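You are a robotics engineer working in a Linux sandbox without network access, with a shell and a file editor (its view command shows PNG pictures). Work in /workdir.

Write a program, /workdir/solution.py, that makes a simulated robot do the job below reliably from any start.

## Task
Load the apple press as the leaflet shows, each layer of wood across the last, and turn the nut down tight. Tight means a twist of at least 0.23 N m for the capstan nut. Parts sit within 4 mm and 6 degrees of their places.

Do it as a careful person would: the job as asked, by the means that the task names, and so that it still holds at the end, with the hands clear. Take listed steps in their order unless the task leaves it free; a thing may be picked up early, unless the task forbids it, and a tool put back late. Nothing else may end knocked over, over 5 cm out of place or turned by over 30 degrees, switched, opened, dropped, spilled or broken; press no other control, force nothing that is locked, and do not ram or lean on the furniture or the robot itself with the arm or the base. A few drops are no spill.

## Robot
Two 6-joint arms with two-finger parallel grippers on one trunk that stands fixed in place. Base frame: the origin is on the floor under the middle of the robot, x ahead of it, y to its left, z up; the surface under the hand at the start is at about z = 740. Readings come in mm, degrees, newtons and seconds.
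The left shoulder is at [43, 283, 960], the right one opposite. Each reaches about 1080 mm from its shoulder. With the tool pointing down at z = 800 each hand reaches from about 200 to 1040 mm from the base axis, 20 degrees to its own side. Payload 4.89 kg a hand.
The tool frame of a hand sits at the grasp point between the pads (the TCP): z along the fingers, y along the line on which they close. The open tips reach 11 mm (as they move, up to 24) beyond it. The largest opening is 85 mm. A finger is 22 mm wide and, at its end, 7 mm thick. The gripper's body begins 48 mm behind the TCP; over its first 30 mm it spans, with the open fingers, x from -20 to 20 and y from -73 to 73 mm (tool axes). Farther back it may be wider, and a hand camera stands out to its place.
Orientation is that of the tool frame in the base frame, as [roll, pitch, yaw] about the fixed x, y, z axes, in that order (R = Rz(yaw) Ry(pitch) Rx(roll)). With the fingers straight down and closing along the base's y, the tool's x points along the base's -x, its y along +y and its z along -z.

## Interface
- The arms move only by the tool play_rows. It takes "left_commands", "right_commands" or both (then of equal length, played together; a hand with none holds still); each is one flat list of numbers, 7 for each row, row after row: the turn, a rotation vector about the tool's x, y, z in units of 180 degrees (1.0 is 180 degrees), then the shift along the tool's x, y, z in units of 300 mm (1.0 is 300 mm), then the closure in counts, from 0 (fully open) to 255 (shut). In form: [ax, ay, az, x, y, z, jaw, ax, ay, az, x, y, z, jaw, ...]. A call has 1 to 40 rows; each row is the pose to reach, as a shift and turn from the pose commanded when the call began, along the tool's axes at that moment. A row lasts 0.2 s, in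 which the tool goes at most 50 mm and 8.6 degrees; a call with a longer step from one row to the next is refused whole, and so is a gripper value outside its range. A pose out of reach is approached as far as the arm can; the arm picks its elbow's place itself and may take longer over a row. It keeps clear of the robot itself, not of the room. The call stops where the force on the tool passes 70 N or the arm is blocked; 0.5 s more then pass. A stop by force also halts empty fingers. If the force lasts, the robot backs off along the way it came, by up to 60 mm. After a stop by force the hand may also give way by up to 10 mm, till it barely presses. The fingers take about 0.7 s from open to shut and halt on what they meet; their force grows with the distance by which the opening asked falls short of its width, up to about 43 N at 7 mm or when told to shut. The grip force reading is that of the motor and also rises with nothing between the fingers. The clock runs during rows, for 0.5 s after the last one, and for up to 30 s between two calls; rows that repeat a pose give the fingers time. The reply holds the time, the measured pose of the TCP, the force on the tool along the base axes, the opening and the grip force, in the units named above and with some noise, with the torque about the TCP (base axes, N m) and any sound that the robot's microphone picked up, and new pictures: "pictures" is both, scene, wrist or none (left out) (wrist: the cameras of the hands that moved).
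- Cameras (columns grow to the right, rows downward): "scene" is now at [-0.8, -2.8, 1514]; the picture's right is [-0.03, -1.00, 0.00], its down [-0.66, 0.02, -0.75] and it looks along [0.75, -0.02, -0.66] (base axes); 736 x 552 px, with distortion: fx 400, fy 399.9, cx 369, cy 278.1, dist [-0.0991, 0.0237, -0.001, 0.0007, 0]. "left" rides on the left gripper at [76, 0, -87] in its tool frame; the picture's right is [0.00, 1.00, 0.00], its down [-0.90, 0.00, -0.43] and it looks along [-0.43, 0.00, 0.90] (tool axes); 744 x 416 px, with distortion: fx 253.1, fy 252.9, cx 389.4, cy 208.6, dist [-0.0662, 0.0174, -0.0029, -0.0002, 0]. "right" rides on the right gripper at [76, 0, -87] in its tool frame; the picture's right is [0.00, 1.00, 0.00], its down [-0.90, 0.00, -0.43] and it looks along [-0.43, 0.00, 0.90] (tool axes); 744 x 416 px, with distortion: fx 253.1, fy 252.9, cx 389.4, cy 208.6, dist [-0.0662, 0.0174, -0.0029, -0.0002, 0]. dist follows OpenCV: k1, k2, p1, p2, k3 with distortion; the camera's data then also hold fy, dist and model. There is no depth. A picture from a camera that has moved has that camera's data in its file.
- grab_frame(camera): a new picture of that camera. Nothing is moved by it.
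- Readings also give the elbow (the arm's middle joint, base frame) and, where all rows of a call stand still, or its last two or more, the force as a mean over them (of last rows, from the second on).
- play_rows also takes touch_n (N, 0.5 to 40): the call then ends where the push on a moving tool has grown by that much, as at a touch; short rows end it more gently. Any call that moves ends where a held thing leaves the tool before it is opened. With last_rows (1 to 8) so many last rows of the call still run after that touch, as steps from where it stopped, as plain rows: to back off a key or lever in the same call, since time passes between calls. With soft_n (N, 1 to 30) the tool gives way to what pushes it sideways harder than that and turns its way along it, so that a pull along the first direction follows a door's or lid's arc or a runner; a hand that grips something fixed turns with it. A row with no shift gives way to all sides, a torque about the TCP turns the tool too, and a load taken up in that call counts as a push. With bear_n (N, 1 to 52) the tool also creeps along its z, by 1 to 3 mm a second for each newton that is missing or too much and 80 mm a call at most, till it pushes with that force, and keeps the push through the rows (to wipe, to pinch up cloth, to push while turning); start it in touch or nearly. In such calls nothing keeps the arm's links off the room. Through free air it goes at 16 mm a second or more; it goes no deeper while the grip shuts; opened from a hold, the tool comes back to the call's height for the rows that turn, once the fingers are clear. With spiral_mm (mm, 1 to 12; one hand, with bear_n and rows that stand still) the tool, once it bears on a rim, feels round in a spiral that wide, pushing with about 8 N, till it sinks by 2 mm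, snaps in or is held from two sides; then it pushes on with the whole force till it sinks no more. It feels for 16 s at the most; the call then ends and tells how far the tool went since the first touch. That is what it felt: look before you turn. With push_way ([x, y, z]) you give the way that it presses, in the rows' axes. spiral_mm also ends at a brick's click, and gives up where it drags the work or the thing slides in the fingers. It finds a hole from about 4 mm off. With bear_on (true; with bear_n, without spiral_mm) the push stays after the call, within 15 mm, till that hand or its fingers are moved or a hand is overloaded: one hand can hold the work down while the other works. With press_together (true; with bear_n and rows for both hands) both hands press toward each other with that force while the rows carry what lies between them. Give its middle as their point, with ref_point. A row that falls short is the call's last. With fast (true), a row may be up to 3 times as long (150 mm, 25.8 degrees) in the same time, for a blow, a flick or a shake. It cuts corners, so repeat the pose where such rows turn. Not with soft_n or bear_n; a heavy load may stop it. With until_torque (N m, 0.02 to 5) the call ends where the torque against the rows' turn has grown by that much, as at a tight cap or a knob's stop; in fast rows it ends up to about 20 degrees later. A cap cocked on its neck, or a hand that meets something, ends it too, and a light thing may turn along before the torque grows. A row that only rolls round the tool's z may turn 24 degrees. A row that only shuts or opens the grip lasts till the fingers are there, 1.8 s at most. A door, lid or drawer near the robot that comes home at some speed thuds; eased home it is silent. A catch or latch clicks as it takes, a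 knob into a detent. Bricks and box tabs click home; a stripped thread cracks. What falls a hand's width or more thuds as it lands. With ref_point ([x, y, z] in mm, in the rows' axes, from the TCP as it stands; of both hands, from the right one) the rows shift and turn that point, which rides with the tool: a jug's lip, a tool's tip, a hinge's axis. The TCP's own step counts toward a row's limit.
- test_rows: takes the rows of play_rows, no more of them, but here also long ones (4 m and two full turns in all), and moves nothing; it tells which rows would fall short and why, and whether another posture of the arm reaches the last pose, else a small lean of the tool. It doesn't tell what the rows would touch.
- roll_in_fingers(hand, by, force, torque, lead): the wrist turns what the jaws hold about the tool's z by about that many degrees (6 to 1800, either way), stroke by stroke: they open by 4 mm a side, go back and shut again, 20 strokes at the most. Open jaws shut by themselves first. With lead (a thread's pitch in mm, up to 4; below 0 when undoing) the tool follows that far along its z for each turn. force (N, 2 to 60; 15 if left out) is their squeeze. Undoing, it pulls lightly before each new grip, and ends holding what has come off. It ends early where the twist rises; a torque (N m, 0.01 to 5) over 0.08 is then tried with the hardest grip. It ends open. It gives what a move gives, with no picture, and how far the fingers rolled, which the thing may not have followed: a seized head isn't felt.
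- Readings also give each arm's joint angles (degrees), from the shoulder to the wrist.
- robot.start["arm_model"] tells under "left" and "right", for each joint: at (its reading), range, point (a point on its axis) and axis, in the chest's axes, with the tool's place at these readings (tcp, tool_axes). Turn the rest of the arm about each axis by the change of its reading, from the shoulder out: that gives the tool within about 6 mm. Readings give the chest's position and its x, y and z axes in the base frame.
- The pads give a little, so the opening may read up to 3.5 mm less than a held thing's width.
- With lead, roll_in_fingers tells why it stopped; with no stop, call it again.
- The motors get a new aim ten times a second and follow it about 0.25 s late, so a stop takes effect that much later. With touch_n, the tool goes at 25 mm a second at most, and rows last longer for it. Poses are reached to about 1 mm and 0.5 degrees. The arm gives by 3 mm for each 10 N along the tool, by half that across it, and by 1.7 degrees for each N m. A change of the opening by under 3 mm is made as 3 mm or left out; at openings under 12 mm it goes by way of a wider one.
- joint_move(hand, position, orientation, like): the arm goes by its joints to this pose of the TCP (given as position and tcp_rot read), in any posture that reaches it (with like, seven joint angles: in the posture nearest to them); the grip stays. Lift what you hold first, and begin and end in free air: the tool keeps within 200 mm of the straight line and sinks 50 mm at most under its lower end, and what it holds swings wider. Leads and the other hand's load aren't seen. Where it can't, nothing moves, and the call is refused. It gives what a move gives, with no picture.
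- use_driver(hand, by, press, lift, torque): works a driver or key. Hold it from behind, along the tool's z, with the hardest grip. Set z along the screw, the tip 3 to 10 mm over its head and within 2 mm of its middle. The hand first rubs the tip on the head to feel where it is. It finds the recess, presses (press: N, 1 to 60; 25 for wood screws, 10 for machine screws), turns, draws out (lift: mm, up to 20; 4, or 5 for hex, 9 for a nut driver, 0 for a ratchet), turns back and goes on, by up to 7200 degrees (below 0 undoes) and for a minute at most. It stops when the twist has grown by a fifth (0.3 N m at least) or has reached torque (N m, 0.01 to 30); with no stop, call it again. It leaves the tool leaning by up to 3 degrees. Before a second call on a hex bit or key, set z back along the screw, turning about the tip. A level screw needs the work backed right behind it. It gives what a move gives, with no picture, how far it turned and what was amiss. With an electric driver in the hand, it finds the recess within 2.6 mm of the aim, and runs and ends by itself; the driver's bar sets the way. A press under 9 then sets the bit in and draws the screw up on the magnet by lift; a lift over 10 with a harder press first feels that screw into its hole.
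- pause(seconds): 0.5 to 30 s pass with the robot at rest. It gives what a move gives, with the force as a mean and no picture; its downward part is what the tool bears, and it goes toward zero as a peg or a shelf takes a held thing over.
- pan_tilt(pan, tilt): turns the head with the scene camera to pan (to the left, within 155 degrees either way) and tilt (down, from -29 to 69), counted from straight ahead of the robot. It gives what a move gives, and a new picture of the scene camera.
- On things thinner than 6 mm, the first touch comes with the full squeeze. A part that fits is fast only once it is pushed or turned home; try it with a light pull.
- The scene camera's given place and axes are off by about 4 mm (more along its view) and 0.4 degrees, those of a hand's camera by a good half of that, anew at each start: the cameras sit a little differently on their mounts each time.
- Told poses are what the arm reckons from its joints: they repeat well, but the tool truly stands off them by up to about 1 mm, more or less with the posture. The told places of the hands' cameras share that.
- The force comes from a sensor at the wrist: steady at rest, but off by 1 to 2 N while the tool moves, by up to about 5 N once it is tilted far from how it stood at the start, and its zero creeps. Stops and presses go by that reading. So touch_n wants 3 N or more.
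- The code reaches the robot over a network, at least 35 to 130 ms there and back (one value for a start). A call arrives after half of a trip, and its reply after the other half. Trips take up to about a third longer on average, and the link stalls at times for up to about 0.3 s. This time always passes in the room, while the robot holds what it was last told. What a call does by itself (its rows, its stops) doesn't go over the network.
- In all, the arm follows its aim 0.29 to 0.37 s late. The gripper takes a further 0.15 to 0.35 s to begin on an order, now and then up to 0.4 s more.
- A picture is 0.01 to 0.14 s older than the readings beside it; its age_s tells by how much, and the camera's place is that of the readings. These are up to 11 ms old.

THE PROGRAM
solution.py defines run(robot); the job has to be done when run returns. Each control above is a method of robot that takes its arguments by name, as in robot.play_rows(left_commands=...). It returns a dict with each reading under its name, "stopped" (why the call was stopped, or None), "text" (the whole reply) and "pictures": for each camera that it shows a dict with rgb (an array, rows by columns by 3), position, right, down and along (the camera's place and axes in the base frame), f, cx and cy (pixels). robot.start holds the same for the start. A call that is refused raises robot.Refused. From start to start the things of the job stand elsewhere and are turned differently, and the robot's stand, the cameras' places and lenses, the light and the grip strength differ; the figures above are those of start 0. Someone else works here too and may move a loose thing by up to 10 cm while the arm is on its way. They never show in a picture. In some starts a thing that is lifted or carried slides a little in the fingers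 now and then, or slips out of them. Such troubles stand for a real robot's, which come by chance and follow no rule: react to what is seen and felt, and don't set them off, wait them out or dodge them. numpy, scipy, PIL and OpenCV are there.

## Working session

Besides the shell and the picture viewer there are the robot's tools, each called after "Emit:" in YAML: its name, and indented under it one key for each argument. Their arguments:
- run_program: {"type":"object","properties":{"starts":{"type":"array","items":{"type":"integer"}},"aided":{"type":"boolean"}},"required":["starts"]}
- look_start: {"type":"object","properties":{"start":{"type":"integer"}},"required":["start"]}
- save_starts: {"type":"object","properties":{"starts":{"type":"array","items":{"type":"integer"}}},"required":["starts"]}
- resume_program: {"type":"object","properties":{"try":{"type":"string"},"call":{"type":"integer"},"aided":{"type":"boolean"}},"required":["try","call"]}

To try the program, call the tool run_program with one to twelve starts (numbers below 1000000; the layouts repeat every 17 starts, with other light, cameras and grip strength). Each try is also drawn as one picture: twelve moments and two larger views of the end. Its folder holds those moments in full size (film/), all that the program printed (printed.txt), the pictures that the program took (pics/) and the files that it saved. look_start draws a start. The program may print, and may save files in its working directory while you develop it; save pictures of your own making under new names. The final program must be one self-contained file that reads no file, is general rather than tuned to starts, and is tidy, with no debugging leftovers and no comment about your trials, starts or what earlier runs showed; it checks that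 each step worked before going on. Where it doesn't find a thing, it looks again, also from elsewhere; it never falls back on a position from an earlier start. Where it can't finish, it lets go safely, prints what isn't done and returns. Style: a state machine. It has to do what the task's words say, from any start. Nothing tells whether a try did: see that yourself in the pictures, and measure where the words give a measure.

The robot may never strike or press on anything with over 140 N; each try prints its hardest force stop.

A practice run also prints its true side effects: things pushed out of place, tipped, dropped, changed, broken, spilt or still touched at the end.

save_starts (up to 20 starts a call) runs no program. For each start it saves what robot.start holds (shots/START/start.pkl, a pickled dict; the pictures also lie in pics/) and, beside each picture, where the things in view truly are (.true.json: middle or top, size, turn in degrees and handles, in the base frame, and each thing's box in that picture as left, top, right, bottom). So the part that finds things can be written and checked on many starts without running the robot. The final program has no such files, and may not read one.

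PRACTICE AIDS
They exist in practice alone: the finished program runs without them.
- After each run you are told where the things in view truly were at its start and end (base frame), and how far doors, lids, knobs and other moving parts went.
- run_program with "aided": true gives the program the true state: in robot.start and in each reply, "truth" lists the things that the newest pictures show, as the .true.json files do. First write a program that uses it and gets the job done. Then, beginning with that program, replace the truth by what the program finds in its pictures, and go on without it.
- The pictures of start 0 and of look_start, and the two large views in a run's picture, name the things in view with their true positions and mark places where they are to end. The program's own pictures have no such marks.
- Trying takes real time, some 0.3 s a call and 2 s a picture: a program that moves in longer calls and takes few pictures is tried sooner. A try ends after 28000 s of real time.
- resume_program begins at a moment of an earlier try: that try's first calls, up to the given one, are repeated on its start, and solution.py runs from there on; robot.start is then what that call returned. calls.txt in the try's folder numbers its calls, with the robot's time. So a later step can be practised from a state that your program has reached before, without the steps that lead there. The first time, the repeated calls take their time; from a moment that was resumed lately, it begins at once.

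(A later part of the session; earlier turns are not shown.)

```bash
cd /workdir && cat src/40_search.py src/50_arm.py src/60_plan.py
```

```text
# ---------------------------------------------------------------------------------------------
# Searching the table: the views are flattened into plans, and outlines are slid over them
# ---------------------------------------------------------------------------------------------

AREA = (330, -740), (1130, 740)
WIDE_AREA = (250, -800), (1350, 800)


class Plan:
    """What the views show from above, at any height, in a rectangle of the table."""

    def __init__(self, views, low, high, cell=2.0):
        self.views, self.cell = views, cell
        xs, ys = (np.arange(a, b, cell) for a, b in zip(low, high))
        self.cells = np.stack(np.meshgrid(xs, ys, indexing='ij'), -1)
        self.size = [fft.next_fast_len(n + 80) for n in self.cells.shape[:2]]
        self.spectrum = lru_cache(None)(lambda z: fft.fft2(self.mean(z, edge_field), self.size))

    def points(self, z):
        return np.dstack([self.cells, np.full(self.cells.shape[:2], z)])

    def mean(self, z, measure):
        """A measure of the flattened views, with most weight on those from straight above."""
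        points, total, weights = self.points(z), 0, 1e-4
        for view in self.views:
            sight = view.pose[:3, 3] - points
            pixels = view.project(points)
            weight = (ndimage.minimum_filter(view.shows(pixels), 3) * view.focal[0] ** 2
                      * sight[..., 2] ** 6 / (sight ** 2).sum(-1) ** 4)
            total = total + weight * measure(sample(view.image, pixels))
            weights = weights + weight
        return total / weights

    def scores(self, shape, base):
        """For each cell, how well the shape's outline fits there at its best yaw, and that yaw."""
        points, tangents = outline(Thing(shape, np.eye(4)), shape.middle + 3000 * Z)
        spots = (points[:, 0] + 1j * points[:, 1]) / self.cell
        ways = -np.exp(2j * np.arctan2(tangents[:, 1], tangents[:, 0]))
        layers = [(self.spectrum(8 * round((base + z) / 8)),
                   (abs(tangents[:, 2]) < 0.8) & (abs(points[:, 2] - z) < 22)) for z in shape.levels]
        rows, columns = self.cells.shape[:2]
        best, yaws = np.full((rows, columns), -1.0), np.zeros((rows, columns))
        for yaw in np.arange(0, shape.period or 1, min(6, 120 * self.cell / shape.radius)):
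            rotor, product = np.exp(1j * math.radians(yaw)), 0
            for spectrum, keep in layers:
                at, stencil = np.round(spots[keep] * rotor), np.zeros(self.size, np.complex64)
                np.add.at(stencil, (at.real.astype(int), at.imag.astype(int)), ways[keep] * rotor ** 2)
                product = product + spectrum * fft.fft2(stencil).conj() / keep.sum()
            score = fft.ifft2(product)[:rows, :columns].real
            yaws[score > best] = yaw
            best = np.maximum(best, score)
        return best, yaws

    def find(self, shape, count, known, spread=LYING, base=TABLE + 5, spare=6):
        """Up to count things of the shape that the views bear out, apart from the known ones."""
        best, yaws = self.scores(shape, base)
        tops = best == ndimage.maximum_filter(best, max(7, round(shape.radius / self.cell / 5)))
        peaks = sorted(map(tuple, np.argwhere(tops)), key=lambda cell: -best[cell])
        guesses = (Thing(shape, shift(*self.cells[cell], base) @ turn(Z, yaws[cell]))
                   for cell in peaks[:300])
        free = (guess for guess in guesses if not any(overlap(guess, thing) for thing in known))
        fits = [fit(guess, best_views(guess, self.views, 3), known, spread, tries=400)
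                for guess in itertools.islice(free, count + spare)]
        found = []
        for thing in sorted(fits, key=lambda thing: -thing.match):
            if (len(found) < count and is_real(thing)
                    and not any(overlap(thing, other) for other in found + known)):
                found.append(thing)
        return found


def edge_field(image):
    """For each cell an edge's strength and twice its direction, as a complex number."""
    across, along = np.gradient(np.log(cv2.GaussianBlur(image, (0, 0), 0.7)), axis=(0, 1))
    edge = ((across + 1j * along) ** 2).sum(-1)
    strength = np.sqrt(abs(edge))
    return edge / (strength * (strength + 2 * EDGE_CONTRAST) + 1e-9)


def redness(image):
    return np.log(image[..., 0] * image[..., 2] / image[..., 1] ** 2)


def overlap(a, b):
    """Whether two things claim the same place."""
    if ((a.shape is SLATE) != (b.shape is SLATE)
            or np.linalg.norm(a.middle - b.middle) > a.shape.radius + b.shape.radius):
        return False
    mine, theirs = (carry(thing.pose, thing.shape.edges[:, :3]) for thing in (a, b))
    upper = mine[mine[:, 2] >= a.middle[2]]
    return np.mean(b.distance(upper) < 1) > 0.2 or np.mean(a.distance(theirs) < -2) > 0.15


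def is_real(thing):
    """Whether the match is good enough; a block, whose outline is so plain, must be pale too."""
    if thing.shape is not BLOCK or thing.match <= thing.shape.least:
        return thing.match > thing.shape.least
    top = carry(thing.pose, np.array([(x, y, 22.0) for x in range(-40, 41, 10) for y in (-5, 5)]))
    return np.median([np.median(sample(view.image, view.project(top[None]))[..., 1])
                      / np.median(view.image[view.free > 0, 1])
                      for view in thing.views]) > 1


def find_pan(views):
    for pan in Plan(views, *AREA, cell=3).find(PAN, 1, [], STANDING, TABLE):
        return fit(pan, best_views(pan, views, 8), [], STANDING)
    raise Setback('the pan is not found')


def find_spout(pan, views):
    views = best_views(pan, views, 8)
    fits = [fit(Thing(SPOUT, pan.pose @ turn(Z, yaw)), views, [pan], (0.3, 0.3, 0.3, 0.1, 0.1, 3),
                tries=40) for yaw in range(0, 360, 8)]
    spout = max(fits, key=lambda spout: spout.match)
    if not is_real(spout):
        raise Setback('the spout is not found')
    return Thing(SPOUT, shift(*pan.pose[:3, 3]) @ turn(Z, yaw_of(spout.pose)), spout.match)


def find_rails(slates, views, known):
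    """The two low rails that stand near a corner of one slate."""
    guesses = [Thing(RAILS, slate.pose @ turn(Z, yaw) @ shift(70, -90, 10) @ turn(Z, 90))
               for slate in slates for yaw in (0, 180)]
    fits = [fit(guess, best_views(guess, views, 4), known, (1, 1, 0.3, 0.1, 0.1, 0.5))
            for guess in guesses]
    return sorted(fits, key=lambda rails: -rails.match)[:1]


def find_cloth(views, known):
    """The largest red patch that belongs to nothing known."""
    plan = Plan(views, *WIDE_AREA, cell=6)
    points = plan.points(TABLE + 40)
    red = (plan.mean(TABLE + 40, redness) > 0.45) & (clearance(points, known, 30) >= 30)
    patches, count = ndimage.label(ndimage.binary_closing(red, iterations=round(15 / plan.cell)))
    areas = ndimage.sum_labels(red, patches, range(1, count + 1)) * plan.cell ** 2
    if count == 0 or areas.max() < 3000:
        return []
    patch = plan.cells[patches == np.argmax(areas) + 1]
    return [Thing(CLOTH, shift(*(patch.min(0) + patch.max(0)) / 2, TABLE))]


def find_leaflet(overview, views, known):
    """The leaflet's stand: the guess of which the greatest length of outline is borne out."""
    def length(leaflet):
        traces = traces_of(leaflet, leaflet.views, known, 1)
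        return leaflet.match * sum(len(trace.points) for trace in traces)
    plan = Plan([overview], *WIDE_AREA, cell=5)
    guesses = plan.find(LEAFLET, 4, known, (12, 20, 3, 0.3, 0.3, 2), TABLE, spare=100)
    fits = [fit(guess, [overview] + best_views(guess, views, 4), known, (6, 6, 0.5, 0.1, 0.1, 1))
            for guess in guesses]
    return sorted(fits, key=length)[-1:]
# ---------------------------------------------------------------------------------------------
# The arms
# ---------------------------------------------------------------------------------------------

OPEN = 85.3
UPPER_ARM, FOREARM, WRIST_SIDE, WRIST_LINK, HAND_LENGTH = 425.0, 392.0, 134.1, 100.0, 242.0
LINK_RADIUS = 55.0
FULL_STRETCH = 811.0
FULL_ROLL = 170.0
TOUCH = 5.0


@lru_cache(None)
def hand_points(width):
    """Points all over the hand's surface, in the tool frame."""
    points = []
    for (left, right), corners in gripper_pieces(width):
        gap = 4 if max(z for _, z in corners) > 0 else 9
        for a, b in zip(corners, corners[1:] + corners[:1]):
            rim = np.linspace(a, b, math.ceil(math.dist(a, b) / gap), endpoint=False)
            for x in np.linspace(left, right, math.ceil((right - left) / gap) + 1):
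                points.append(np.c_[np.full(len(rim), x), rim])
    return np.vstack(points)


def glide(start, goal, step, swing=8.0, axis=Z, long_way=False):
    """Poses along the straight line to the goal, turning about the axis as far as they can."""
    *vector, scalar = Rotation.from_matrix((goal @ inverse(start))[:3, :3]).as_quat()
    spin = wrapped(2 * math.degrees(math.atan2(axis @ vector, scalar)))
    rest = turn_vector(turn(axis, -spin) @ goal @ inverse(start))
    if long_way:
        spin -= math.copysign(360, spin)
    count = math.ceil(max(apart(start, goal) / step, (abs(spin) + np.linalg.norm(rest)) / swing, 1))
    poses = []
    for share in np.arange(1, count + 1) / count:
        pose = turn(axis, share * spin) @ turn(rest, share) @ start
        pose[:3, 3] = start[:3, 3] + share * (goal[:3, 3] - start[:3, 3])
        poses.append(pose)
    return poses


class Arm:
    def __init__(self, robot, side):
        self.robot, self.side = robot, side
        self.sign = 1 if side == 'left' else -1
        self.base = np.add(robot.start['chest position'], robot.start['arm_model'][side]['point'][0])
        self.home = shift(400, self.sign * 560, TABLE + 410) @ DOWN
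        self.error = np.zeros(9)
        self.read(robot.start)
        self.opening, self.idle_torque = self.width, 0.0

    @property
    def pose(self):
        return shift(*self.error[6:]) @ self.told

    def read(self, reply):
        self.told = shift(*reply[f'{self.side}_position'])
        self.told[:3, :3] = Rotation.from_euler('xyz', reply[f'{self.side}_tcp_rot'], True).as_matrix()
        self.width = reply[f'{self.side}_grip_width']
        self.force = np.array(reply.get(f'{self.side}_mean force', reply[f'{self.side}_wrist_force']))
        self.torque = np.array(reply[f'{self.side}_torque'])

    def torque_about(self, point):
        """The torque on the tool about the upright axis through the point."""
        return self.torque[2] + np.cross((self.pose[:3, 3] - point) / 1000, self.force)[2]

    def posture(self, poses):
        """For each tool pose: how far the arm stretches, the wrist's roll, points along its links."""
        fingers = poses[..., :3, 2]
        wrist = poses[..., :3, 3] - HAND_LENGTH * fingers
        x, y, _ = np.moveaxis(wrist - self.base, -1, 0)
        heading = np.arctan2(y, x) + self.sign * np.arcsin(np.minimum(WRIST_SIDE / np.hypot(x, y), 1))
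        ahead = np.stack([np.cos(heading), np.sin(heading), 0 * heading], -1)
        sideways = np.cross(Z, ahead)
        link = unit(np.cross(fingers, sideways))
        inner = wrist - WRIST_LINK * link
        joint = inner + self.sign * WRIST_SIDE * sideways
        out, up = ((joint - self.base) * ahead).sum(-1), joint[..., 2] - self.base[2]
        stretch = np.hypot(out, up)
        bend = (UPPER_ARM ** 2 + stretch ** 2 - FOREARM ** 2) / (2 * UPPER_ARM * stretch)
        rise = (np.arctan2(up, out) + np.arccos(np.clip(bend, -1, 1)))[..., None]
        elbow = self.base + UPPER_ARM * (np.cos(rise) * ahead + np.sin(rise) * Z)
        roll = np.degrees(np.arctan2((link * poses[..., :3, 1]).sum(-1),
                                     -(link * poses[..., :3, 0]).sum(-1)))
        chain = [elbow, joint, inner, wrist, wrist + 80 * fingers]
        links = [a + share * (b - a) for a, b in zip(chain, chain[1:]) for share in (0.4, 0.7, 1)]
        return stretch, roll, np.stack(links, -2)

    def strain(self, poses, leeway=0.0):
        """How awkward each pose is for the arm; infinite where it is out of reach."""
        stretch, roll, _ = self.posture(poses)
        across = -self.sign * poses[..., 1, 3]
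        cost = (np.maximum(stretch - 740, 0) / 35) ** 2 + (np.maximum(abs(roll) - 120, 0) / 35) ** 2
        possible = np.maximum(span(stretch, 250, FULL_STRETCH), abs(roll) - FULL_ROLL) < leeway
        possible &= across < 330 + 10 * leeway
        return np.where(possible, cost + np.maximum(across, 0) / 100, np.inf)

    def homeward(self, pose):
        """The level direction from the pose to the shoulder."""
        return unit((self.base - pose[:3, 3]) * (1, 1, 0))

    def can_follow(self, poses):
        poses = np.array(poses)
        unbroken = abs(np.diff(self.posture(poses)[1])).max(initial=0) < 90
        return unbroken and np.isfinite(self.strain(poses, leeway=4)).all()

    def play(self, poses, **options):
        """Play the poses as rows. True if a touch or a torque that was asked for ended them."""
        closure = 255 * (1 - min(self.opening, OPEN) / OPEN)
        poses = list(poses)
        while poses:
            origin, rows = inverse(self.pose), []
            while poses and len(rows) < 40:
                local = origin @ poses[0]
                if rows and np.linalg.norm(turn_vector(local)) > 160:
                    break
                rows.append([*turn_vector(local) / 180, *local[:3, 3] / 300, closure])
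                goal = poses.pop(0)
            try:
                reply = self.robot.play_rows(**{f'{self.side}_commands': np.ravel(rows).tolist()},
                                             pictures='none', **options)
            except self.robot.Refused as refusal:
                raise Setback(f'the {self.side} arm refused a move: {refusal}') from refusal
            self.read(reply)
            stopped = reply['stopped']
            if stopped and options and 'asked' in stopped:
                return True
            if stopped or apart(self.pose, goal) > 12:
                raise Setback(stopped or f'the {self.side} arm fell short')
        return False

    def move(self, goal, step=20.0):
        self.play(glide(self.pose, goal, step) + [goal])

    def feel(self, goal, step=5.0, touch=TOUCH):
        """Move slowly toward the goal. True if something was touched on the way."""
        return self.play(glide(self.pose, goal, step, swing=3), touch_n=touch)

    def grip(self, opening):
        self.opening = opening
        self.play([self.pose] * 3)

    def look(self):
        reply = self.robot.grab_frame(camera=self.side)
        return View(reply['pictures'][self.side], self.error, self.told, self.width)
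# ---------------------------------------------------------------------------------------------
# Planning: grips, routes and places to look from
# ---------------------------------------------------------------------------------------------

STANDOFF = 85.0
WITHDRAW = 32.0
OVER_PARTS = TABLE + 125
OVER_SPINDLE = TABLE + PAN.height


@dataclass(eq=False)
class Grip:
    """The tool's pose in a part's frame, the part's width there, and the opening to come with.

    askew: how far the pads stand off the part's faces. aside: where the part is let go, seen
    from its place, so that a finger in its hole keeps off the spindle.
    """
    pose: np.ndarray
    width: float
    opening: float
    cost: float
    askew: float
    aside: np.ndarray


def pinches(frame, width, cost, leans=(0,), gaps=(16, 8), rolls=(0, -8, 8, -15, 15), aside=np.eye(4)):
    """Grips with the fingertips no lower than the frame's origin, closing along its y."""
    for lean, gap, roll, flip in itertools.product(leans, gaps, rolls, (0, 180)):
        lift = 11 * math.sin(math.radians(abs(lean))) + width / 4 * math.sin(math.radians(abs(roll)))
        tips = frame @ shift(z=lift) @ turn(Y, lean) @ turn(X, roll) @ turn(Z, flip)
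        yield Grip(tips @ DOWN @ shift(z=-fingertip(width)), width, width + gap,
                   cost + (lean / 20) ** 2 + 2 * (gap < gaps[0]) + 1.2 * abs(roll), abs(roll), aside)


@lru_cache(None)
def grips_for(shape):
    leans = (0, -12, 12, -22, 22, -32, 32)
    spun = [turn(Z, spin) for spin in range(0, 360, 15)]
    kinds = {
        BAG: (pinches(spin @ shift(0, 41, 14) @ turn(X, -18), 48, 0, gaps=(12,), rolls=(0,),
                      aside=shift(*7 * spin[:3, 1])) for spin in spun),
        CAGE: (pinches(turn(Z, slat * CAGE.period) @ shift(72, 0, 69) @ turn(Z, 90), 11, 0,
                       gaps=(17,), rolls=(0, -8, 8)) for slat in range(22)),
        BOARD: (pinches(shift(x, 32, 12), 16, (x / 25) ** 2, leans) for x in range(-32, 33, 8)),
        BLOCK: (pinches(shift(x, 0, z), 22, (x / 25) ** 2 + z / 5, leans)
                for x in range(-36, 37, 9) for z in (4, 9)),
        BEAM: (pinches(shift(x, 0, z), 34, (x / 15) ** 2 + z / 5, leans)
               for x in range(-30, 31, 10) for z in (3.5, 8)),
        WASHER: (pinches(spin @ shift(-lean / 3, 0, 2.5), 42, abs(lean) / 5, (lean,), (14, 7), (0,))
                 for spin in spun[:12] for lean in (0, -7, 7, -13, 13)),
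        NUT: (pinches(turn(Z, spin) @ shift(z=5), 31, (spin / 20) ** 2, leans[:5], rolls=(0, -8, 8))
              for spin in (0, -14, 14, -28, 28))}
    return [grip for kind in kinds[shape] for grip in kind]


def lookalikes(shape, pose):
    """The poses in which a part would count as lying at this one."""
    period = 20 if shape in (WASHER, NUT) else shape.period
    return [pose @ turn(Z, k * period) for k in range(round(360 / period))]


def gaps_along(arm, poses, points, things):
    """How near the tool's points and the arm's links come to the table and to each thing."""
    poses = np.array(poses)
    points, links = carry(poses, points), arm.posture(poses)[2]
    gaps = [points[..., 2].min() - TABLE]
    for thing in things:
        gap = min(clearance(points, [thing], 30).min(),
                  clearance(links, [thing], 30 + LINK_RADIUS).min() - LINK_RADIUS)
        gaps.append(max(gap, 2) if thing.shape is CLOTH else gap - 3 * (thing.shape is LEAFLET))
    return np.array(gaps)


def crowding(arm, poses, width, things):
    """The cost of taking the hand through these poses; infinite if it would touch something."""
    gaps = gaps_along(arm, poses, hand_points(round(width)), things)
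    return np.inf if gaps.min() < 0.3 else np.maximum(10 / (gaps + 0.5) - 0.5, 0).sum()


def picking_cost(arm, thing, grip, things):
    tool = thing.pose @ grip.pose
    way_in = [backed(tool, distance) for distance in (0, 12, 30, 55)]
    way_out = [raised(tool, height) for height in (0, 20, 50)]
    return (crowding(arm, way_in, grip.opening, things)
            + crowding(arm, way_out, grip.width, [other for other in things if other is not thing]))


def placing_cost(arm, tool, width, things):
    way = [raised(tool, height) for height in (0, 12, 25, 40, 60, 85)]
    way += [raised(backed(tool, WITHDRAW), height) for height in (0, 30, 60)]
    return crowding(arm, way + [backed(tool, WITHDRAW / 2)], width + 5, things)


@dataclass(eq=False)
class Transfer:
    """Which arm takes which thing by which grip, and where the thing is set down."""
    arm: Arm
    thing: Thing
    grip: Grip
    target: np.ndarray
    cost: float = 0.0


def plan_transfer(arms, thing, targets, clear_height, things, shunned):
    """The cheapest way to bring the thing to one of the targets, coming down from clear_height."""
    if not targets:
        return None
    grips = grips_for(thing.shape)
    picks = thing.pose @ np.array([grip.pose for grip in grips])
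    places = np.array(targets)[:, None] @ np.array([grip.aside @ grip.pose for grip in grips])
    hovers = raised(places, clear_height - targets[0][2, 3])
    grip_costs = np.array([grip.cost + 4 * shunned.count(grip) for grip in grips])
    costs = np.array([grip_costs + arm.strain(picks) + 0.15 * arm.strain(raised(picks, 50))
                      + 0.15 * arm.strain(backed(picks, 45))
                      + 0.3 * arm.strain(places) + arm.strain(hovers) for arm in arms])
    others = [other for other in things if other is not thing]
    pick = lru_cache(None)(lambda a, g: picking_cost(arms[a], thing, grips[g], things))
    best, tried = None, 0
    for flat in np.argsort(costs, axis=None):
        a, t, g = np.unravel_index(flat, costs.shape)
        limit = best.cost if best else np.inf
        if costs[a, t, g] >= limit or tried + pick.cache_info().currsize > (300 if best else 2500):
            break
        cost = costs[a, t, g] + pick(a, g)
        if cost < limit:
            tried += 1
            cost += placing_cost(arms[a], places[t, g], grips[g].width, others)
        if cost < limit:
            best = Transfer(arms[a], thing, grips[g], targets[t] @ grips[g].aside, cost)
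    return best


def resting_places(shape, things):
    """Poses on free patches of the slates, those that both arms reach most easily first."""
    others = [thing for thing in things if thing.shape is not SLATE]
    inset = np.linspace(-1, 1, 7) * (135 - shape.radius)
    spots = [slate.pose @ shift(x, y, SLATE.height) for slate in things if slate.shape is SLATE
             for x in inset for y in inset]
    free = [spot for spot in spots
            if clearance(raised(spot, 8)[None, :3, 3], others, 200)[0] > shape.radius + 20]
    free.sort(key=lambda spot: spot[0, 3] + abs(spot[1, 3]))
    return [spot @ turn(Z, yaw) @ shift(*-shape.middle[:2])
            for spot in free[::4][:4] for yaw in range(0, 360, 30)]


def plan_stroke(arms, nut, things, wanted):
    """The arm, grip and angle with which the nut can be turned farthest clockwise in one go."""
    grips = [grip for grip in grips_for(NUT) if not grip.askew]
    angles = np.arange(-5, wanted + 10, 5)
    tools = (nut.pose @ np.array([turn(Z, -angle) for angle in angles]))[None] \
        @ np.array([grip.pose for grip in grips])[:, None]
    options = []
    for arm in arms:
        strains, rolls = arm.strain(tools), arm.posture(tools)[1]
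        fine = np.isfinite(strains) & (abs(np.diff(rolls, prepend=rolls[:, :1])) < 90)
        fine &= np.isfinite(arm.strain(backed(tools, WITHDRAW)))
        for grip, count, strain in zip(grips, np.cumprod(fine, 1).sum(1), strains[:, 1]):
            if count > 6:
                cost = 25 * grip.cost + 2 * strain + apart(arm.pose, nut.pose) / 5 - angles[count - 2]
                options.append((cost, arm, grip, angles[count - 2]))
    for _, arm, grip, angle in sorted(options, key=lambda option: option[0]):
        if picking_cost(arm, nut, grip, things) < 20:
            return arm, grip, angle
    raise Setback('the nut cannot be reached')


def plan_route(arm, goal, things, load=None):
    """Poses that lead the hand, and its load (a thing in the tool frame), round everything."""
    widths = [arm.width] if load else [arm.width, arm.opening]
    points = np.vstack([hand_points(round(width))[::3] for width in widths]
                       + ([carry(load.pose, load.shape.edges[::2, :3])] if load else []))
    ends = [arm.pose, goal]
    at_ends = np.minimum(*(gaps_along(arm, [end], points, things) for end in ends))
    lowest = [carry(end, points)[:, 2].min() for end in ends]
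    floor = OVER_PARTS if apart(*ends) > 120 else min(lowest)
    ways = itertools.product((0, 60, 130, 200), (0, 50, 110, 170), (0, 30), (0, 40))
    for inward, extra, about_tool, long_way in sorted(ways, key=sum):
        corners = [shift(*inward * arm.homeward(end)) @ raised(end, max(floor + extra - low, 0))
                   for end, low in zip(ends, lowest)]
        legs = [(arm.pose, corners[0], False), (*corners, long_way), (corners[1], goal, False)]
        axis = goal[:3, 2] if about_tool else Z
        poses = [pose for a, b, far_round in legs if far_round or not np.allclose(a, b)
                 for pose in glide(a, b, 30 if load else 45, 8, axis, far_round) + [b]] or [goal]
        if arm.can_follow(poses) and all(gaps_along(arm, poses, points, things)
                                         >= np.minimum(at_ends - 3, 22)):
            return poses
    raise Setback(f'no free way for the {arm.side} arm')


def plan_lookout(arms, point, distance, things, earlier=()):
    """An arm and a pose from which its camera sees the point, from another side than earlier views."""
    aim = shift(*-np.array([76 - 0.33 * distance, 0, -87 + 0.94 * distance]))
    poses = np.array([shift(*point) @ turn(Z, yaw) @ turn(Y, lean) @ turn(X, roll) @ DOWN @ aim
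                      for yaw in range(0, 360, 20) for lean in (0, -12, 12, -24, 24)
                      for roll in (0, -15, 15)])
    eyes = carry(poses, np.array([[76.0, 0, -87]]))[:, 0]
    sights = unit(eyes - point)
    common = 6 * (1 + poses[:, 2, 2]) + 8 * (1 - sights[:, 2])
    for view in earlier:
        common += 6 * np.exp(20 * (sights @ unit(view.pose[:3, 3] - point) - 1))
    costs = np.array([common + arm.strain(poses) + np.linalg.norm(poses[:, :3, 3] - arm.pose[:3, 3], axis=1) / 400
                      + abs(arm.posture(poses)[1] - arm.posture(arm.pose)[1]) / 200 for arm in arms])
    for flat in np.argsort(costs, axis=None)[:np.isfinite(costs).sum()]:
        a, k = np.unravel_index(flat, costs.shape)
        if gaps_along(arms[a], [poses[k]], hand_points(round(OPEN)), things).min() > 20:
            return arms[a], poses[k]
    raise Setback('no place to look from')
```

```bash
cd /workdir && sed -n 1,330p src/70_job.py
```

```text
# ---------------------------------------------------------------------------------------------
# The job
# ---------------------------------------------------------------------------------------------

SEARCH_ORDER = (CAGE, BAG, NUT, BOARD, BEAM, BLOCK, WASHER)
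BEAM_FROM_SPOUT = 135.0
NUT_SEAT, NUT_ON_TIP, THREAD_PITCH = 181.0, 193.0, 2.0
SEATED, TIGHT = 0.13, 0.34
MOST_ATTEMPTS, MOST_STROKES = 14, 45
AWKWARD = 35.0
NUDGES = ((18, 72), (8, 74), (0, 76))  # the fingers' lean, and their distance from the spindle


@dataclass(eq=False)
class Place:
    """Where a part belongs: about the spindle, with x along the beam and z from the table."""
    layer: int
    shape: Shape
    pose: np.ndarray


PLACES = [
    Place(1, BAG, shift(z=40)),
    Place(2, BAG, shift(z=73)),
    Place(3, CAGE, shift(z=40)),
    Place(4, BOARD, shift(0, 0.5, 106)),
    Place(4, BOARD, shift(0, -0.5, 106) @ turn(Z, 180)),
    Place(5, BLOCK, shift(30, 0, 132) @ turn(Z, 90)),
    Place(5, BLOCK, shift(-30, 0, 132) @ turn(Z, 90)),
    Place(6, BEAM, shift(z=154)),
    Place(7, WASHER, shift(z=174)),
    Place(8, NUT, shift(z=NUT_ON_TIP))]


class State(Enum):
    SURVEY = auto()
    CHOOSE = auto()
    APPROACH = auto()
    GRASP = auto()
    CARRY = auto()
    LOWER = auto()
    RELEASE = auto()
    CHECK = auto()
    NUDGE = auto()
    SET_ASIDE = auto()
    SCREW = auto()
    TIGHTEN = auto()
    RECOVER = auto()
    SEARCH = auto()
    FINISH = auto()
    DONE = auto()


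def misfit(thing, pose):
    """How far a thing is from a pose: across, in height, in turn and in tilt."""
    local = inverse(pose) @ thing.pose
    offset = carry(local, thing.shape.middle[None])[0] - thing.shape.middle
    twist = wrapped(yaw_of(local), thing.shape.period) if thing.shape in (BOARD, BLOCK, BEAM) else 0
    return np.array([math.hypot(*offset[:2]), abs(offset[2]), abs(twist), tilt_of(local)])


class Scene:
    """What is known of the table: the press, the parts in their places, loose parts, the rest."""

    def __init__(self):
        self.pan = self.spout = None
        self.stack, self.loose, self.fixtures = {}, [], []

    @property
    def things(self):
        press = [self.pan, self.spout] if self.pan else []
        return [*press, *self.stack.values(), *self.loose, *self.fixtures]

    @property
    def frame(self):
        """The frame of PLACES."""
        return shift(*self.pan.pose[:3, 3]) @ turn(Z, yaw_of(self.spout.pose) + BEAM_FROM_SPOUT)

    @property
    def open_places(self):
        """The empty places of the lowest layer that has any."""
        empty = [place for place in PLACES if place not in self.stack]
        return [place for place in empty if place.layer == empty[0].layer]

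    def missing(self, shape):
        return (sum(place.shape is shape and place not in self.stack for place in PLACES)
                - sum(thing.shape is shape for thing in self.loose))

    def in_press(self, point):
        return self.pan is not None and math.dist(point[:2], self.pan.middle[:2]) < 110

    def lies_at(self, thing, place, lenient):
        across, high, twist, tilt = misfit(thing, self.frame @ place.pose)
        if place.shape is NUT:
            high = span(thing.pose[2, 3] - self.pan.pose[2, 3], NUT_SEAT, NUT_ON_TIP)
        if lenient or place.shape in (WASHER, NUT):
            return across < 3.5 and high < 5 and twist < 5 and tilt < 6
        return across < (3 if place.shape is BEAM else 2) and high < 4 and twist < 3 and tilt < 4

    def admit(self, lenient):
        """Count a loose part that lies at an open place as stacked. True if there was one."""
        for place, thing in itertools.product(self.open_places, self.loose):
            if thing.shape is place.shape and self.lies_at(thing, place, lenient):
                self.loose.remove(thing)
                self.stack[place] = thing
                print(f'The {thing.shape.name} is in its place.')
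                return True
        return False

    def in_sight(self, thing, views):
        """Whether the views show enough of the thing's outline to judge it by."""
        return any(len(trace.points) > 0.6 * len(outline(thing, trace.view.pose[:3, 3])[0])
                   for trace in traces_of(thing, best_views(thing, views, 3), self.things, 1))

    def has_gone(self, thing, views):
        return (self.in_sight(thing, views)
                and fit(thing, best_views(thing, views, 3), self.things, CLOSE).match < 0.33)

    def review_stack(self, views):
        """Count a part that has left its place, and all over it, as loose. True if none has."""
        for place, thing in self.stack.items():
            if self.in_sight(thing, views):
                seen = fit(thing, best_views(thing, views, 3), self.things, CLOSE)
                if seen.match < 0.33 or not self.lies_at(seen, place, lenient=True):
                    self.loose += [self.stack.pop(other) for other in list(self.stack)
                                   if other is place or other.layer > place.layer]
                    return False
        return True

    def follow_press(self, views, hidden_by=()):
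        """Measure the pan again; what is on it goes along. False if it is not there."""
        pan = fit(self.pan, best_views(self.pan, views, 6), [*self.things, *hidden_by],
                  (2, 2, 0.05, 0.02, 0.02, 0.02))
        if pan.match > 0.42:
            self.move_press(shift(*(pan.pose - self.pan.pose)[:2, 3]))
        return pan.match > 0.42

    def move_press(self, motion):
        on_it = [thing for thing in self.loose if self.in_press(thing.middle)]
        for thing in [self.pan, self.spout, *self.stack.values(), *on_it]:
            thing.pose = motion @ thing.pose

    def find_press(self, views):
        pan = find_pan(views)
        spout = find_spout(pan, views)
        if self.pan:
            self.move_press(spout.pose @ inverse(self.spout.pose))
        else:
            self.pan, self.spout = pan, spout

    def find_parts(self, views):
        """Measure the loose parts that the views show, and search for those that are missing."""
        for thing in [thing for thing in self.loose if self.in_sight(thing, views)]:
            seen = fit(thing, best_views(thing, views, 3), self.things, LYING)
            self.loose.remove(thing)
            self.loose += [seen] if is_real(seen) else []
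        plan = Plan(views, *AREA)
        tops = [thing.pose[2, 3] + thing.shape.height for thing in self.stack.values()]
        for base in [TABLE + 5, TABLE + 40, *sorted(tops)[-1:]]:
            for shape in SEARCH_ORDER:
                if self.missing(shape) > 0:
                    self.loose += plan.find(shape, self.missing(shape), self.things, base=base)

    def find_fixtures(self, overview, views):
        self.fixtures = []
        self.fixtures += Plan(views, *AREA).find(SLATE, 2, self.things, STANDING, TABLE, spare=20)
        self.fixtures += find_rails(self.fixtures, views, self.things)
        self.fixtures += find_leaflet(overview, views, self.things)
        self.fixtures += find_cloth([overview, *views], self.things)


class Job:
    """Each state is the method of its name, which returns the next state."""

    def __init__(self, robot):
        self.robot, self.scene = robot, Scene()
        self.arms = [Arm(robot, 'left'), Arm(robot, 'right')]
        self.transfer = self.place = self.load = self.suspect = None
        self.shunned = []
        self.attempts = self.retries = self.sweeps = self.strokes = self.most_stacked = 0
        self.tight = False

    def run(self, state=State.SURVEY):
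        while state is not State.DONE:
            try:
                state = getattr(self, state.name.lower())()
            except Setback as setback:
                print(f'{state.name.lower()}: {setback}')
                self.attempts += 1
                state = State.RECOVER if self.attempts < MOST_ATTEMPTS + 4 else State.FINISH

    # Moving and looking

    def travel(self, arm, goal, opening=OPEN):
        """Take an arm to the goal through free air, with the other arm out of the way."""
        if arm is not self.arm:
            self.travel(self.arm, self.arm.home)
            self.arm = arm
        arm.opening = 0 if self.load else opening
        arm.play(plan_route(arm, goal, self.scene.things, self.load))

    def look_at(self, point, distance, count=1, arms=None, earlier=()):
        views = []
        for _ in range(count):
            arm, pose = plan_lookout(arms or self.arms, point, distance, self.scene.things,
                                     [*earlier, *views])
            self.travel(arm, pose)
            views.append(arm.look())
        return views

    def sweep(self):
        """Views of the whole table from both hands; each sweep looks from other places."""
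        back, inward, yaw = 70 * (self.sweeps % 3), 60 * (self.sweeps % 2), 40 * (self.sweeps % 3)
        self.sweeps += 1
        views = []
        for arm in self.arms:
            for x, y in ((520, 430), (520, 150), (680, 150), (800, 150), (800, 430), (680, 430)):
                lean = turn(Y, -14 if x > 700 else 0) @ turn(Z, arm.sign * yaw)
                pose = shift(x - back, arm.sign * (y - inward), TABLE + 315) @ lean @ DOWN
                if np.isfinite(arm.strain(pose)):
                    self.travel(arm, pose)
                    views.append(arm.look())
        return views

    def lift(self, height):
        if height > 1 and self.arm.feel(raised(self.arm.pose, height), touch=15):
            raise Setback(f'the {self.load.shape.name} is caught')

    def lift_clear(self):
        """Lift the held part off the table, or off the spindle."""
        pose = self.arm.pose @ self.load.pose
        on_press = self.scene.in_press(pose[:3, 3])
        self.lift((OVER_SPINDLE + 8 if on_press else TABLE + 45) - pose[2, 3])

    def let_go(self):
        self.load = None
        self.arm.grip(self.arm.width + 5)
        self.arm.move(backed(self.arm.pose, WITHDRAW), step=6)
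        self.rise()

    def rise(self):
        """Lift the empty hand, as far as it reaches, until its fingers are over the parts."""
        arm = self.arm
        level = OVER_SPINDLE + 8 if self.scene.in_press(arm.pose[:3, 3]) else OVER_PARTS
        height = level - carry(arm.pose, hand_points(round(arm.width)))[:, 2].min()
        way = glide(arm.pose, raised(arm.pose, height), 15) if height > 1 else []
        way = list(itertools.takewhile(lambda pose: arm.posture(pose)[0] < FULL_STRETCH, way))
        arm.play(way + way[-1:])

    # The held part

    def measure_load(self, view):
        """See where the held part sits in the fingers."""
        tool, askew = self.arm.pose, self.transfer.grip.askew
        expected = Thing(self.load.shape, tool @ self.load.pose)
        held = fit(expected, [view], [], (2, 0.7, 1, 1.5 + askew, 3, 2), tool[:3, :3])
        slid = fit(expected, [view], [], (8, 2, 8, 4 + askew, 12, 5), tool[:3, :3], tries=4000)
        held = slid if slid.match > held.match + 0.04 else held
        if held.match < 0.33:
            raise Setback(f'the {held.shape.name} is not seen in the fingers')
        self.load = Thing(held.shape, inverse(tool) @ held.pose)
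        return held

    def aim(self):
        """The tool pose that puts the held part on its target, as level as there is room for."""
        load, grip = self.load, self.transfer.grip
        target = shift(*self.scene.pan.pose[:3, 3]) @ self.transfer.target
        planned = target @ grip.pose @ load.pose
        if load.shape in (BAG, WASHER):
            target = target @ turn(Z, yaw_of(inverse(target) @ planned))
        slant = turn_vector(inverse(target) @ planned)
        for share in (1, 0.5, 0) if load.shape is BAG else (0, 0.5):
            tool = target @ turn(slant * (1, 1, 0), share) @ inverse(load.pose)
            if np.isfinite(placing_cost(self.arm, raised(tool, 3), grip.width, self.scene.things)):
                return tool
        raise Setback(f'the {load.shape.name} has slid too far in the fingers')

    def hover(self):
        """The pose over the spindle from which the held part is let down."""
        tool = self.aim()
        heights = OVER_SPINDLE + np.array([28, 20, 14, 9, 5]) - carry(
            tool @ self.load.pose, self.load.shape.edges[:, :3])[:, 2].min()
        return next((raised(tool, height) for height in heights
                     if self.arm.strain(raised(tool, height)) < 5), raised(tool, heights[-1]))

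    # States: finding the parts

    def survey(self):
        """Look over the whole table, and correct the hand cameras by the pan."""
        for arm in self.arms[::-1]:
            self.travel(arm, arm.home)
        overview = View(self.robot.pan_tilt(pan=0, tilt=42)['pictures']['scene'], np.zeros(9))
        views = self.sweep()
        if not self.scene.pan:
            pan = find_pan(views)
            for arm, spread in zip(self.arms, (STANDING, FIXED)):
                calibrate(arm.error, [view for view in views if view.error is arm.error], pan, spread)
        self.scene.find_press(views)
        self.scene.review_stack(views)
        self.scene.find_parts(views)
        self.scene.find_fixtures(overview, views)
        return self.all_found()

    def search(self):
        """Look afresh at the press and round the spot where something was amiss."""
        scene, spot, self.suspect = self.scene, np.r_[self.suspect[:2], TABLE + 30], None
        views = self.look_at(spot, 340, count=3)
        if not scene.in_press(spot):
            views += self.look_at(scene.pan.middle, 260)
        if not scene.follow_press(views):
            scene.find_press(views)
        scene.find_parts(views)
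        if not scene.review_stack(views):
            scene.find_parts(views)
        return self.all_found()

    def all_found(self):
        for shape in SEARCH_ORDER:
            if self.scene.missing(shape) > 0:
                raise Setback(f'a {shape.name} is not found')
        return State.CHOOSE

    def choose(self):
        """Count what lies in its place, then decide what to move next."""
        scene = self.scene
        while scene.admit(lenient=self.attempts > 2):
            if len(scene.stack) > self.most_stacked:
                self.most_stacked, self.attempts, self.shunned = len(scene.stack), 0, []
        places, self.attempts = scene.open_places, self.attempts + 1
```

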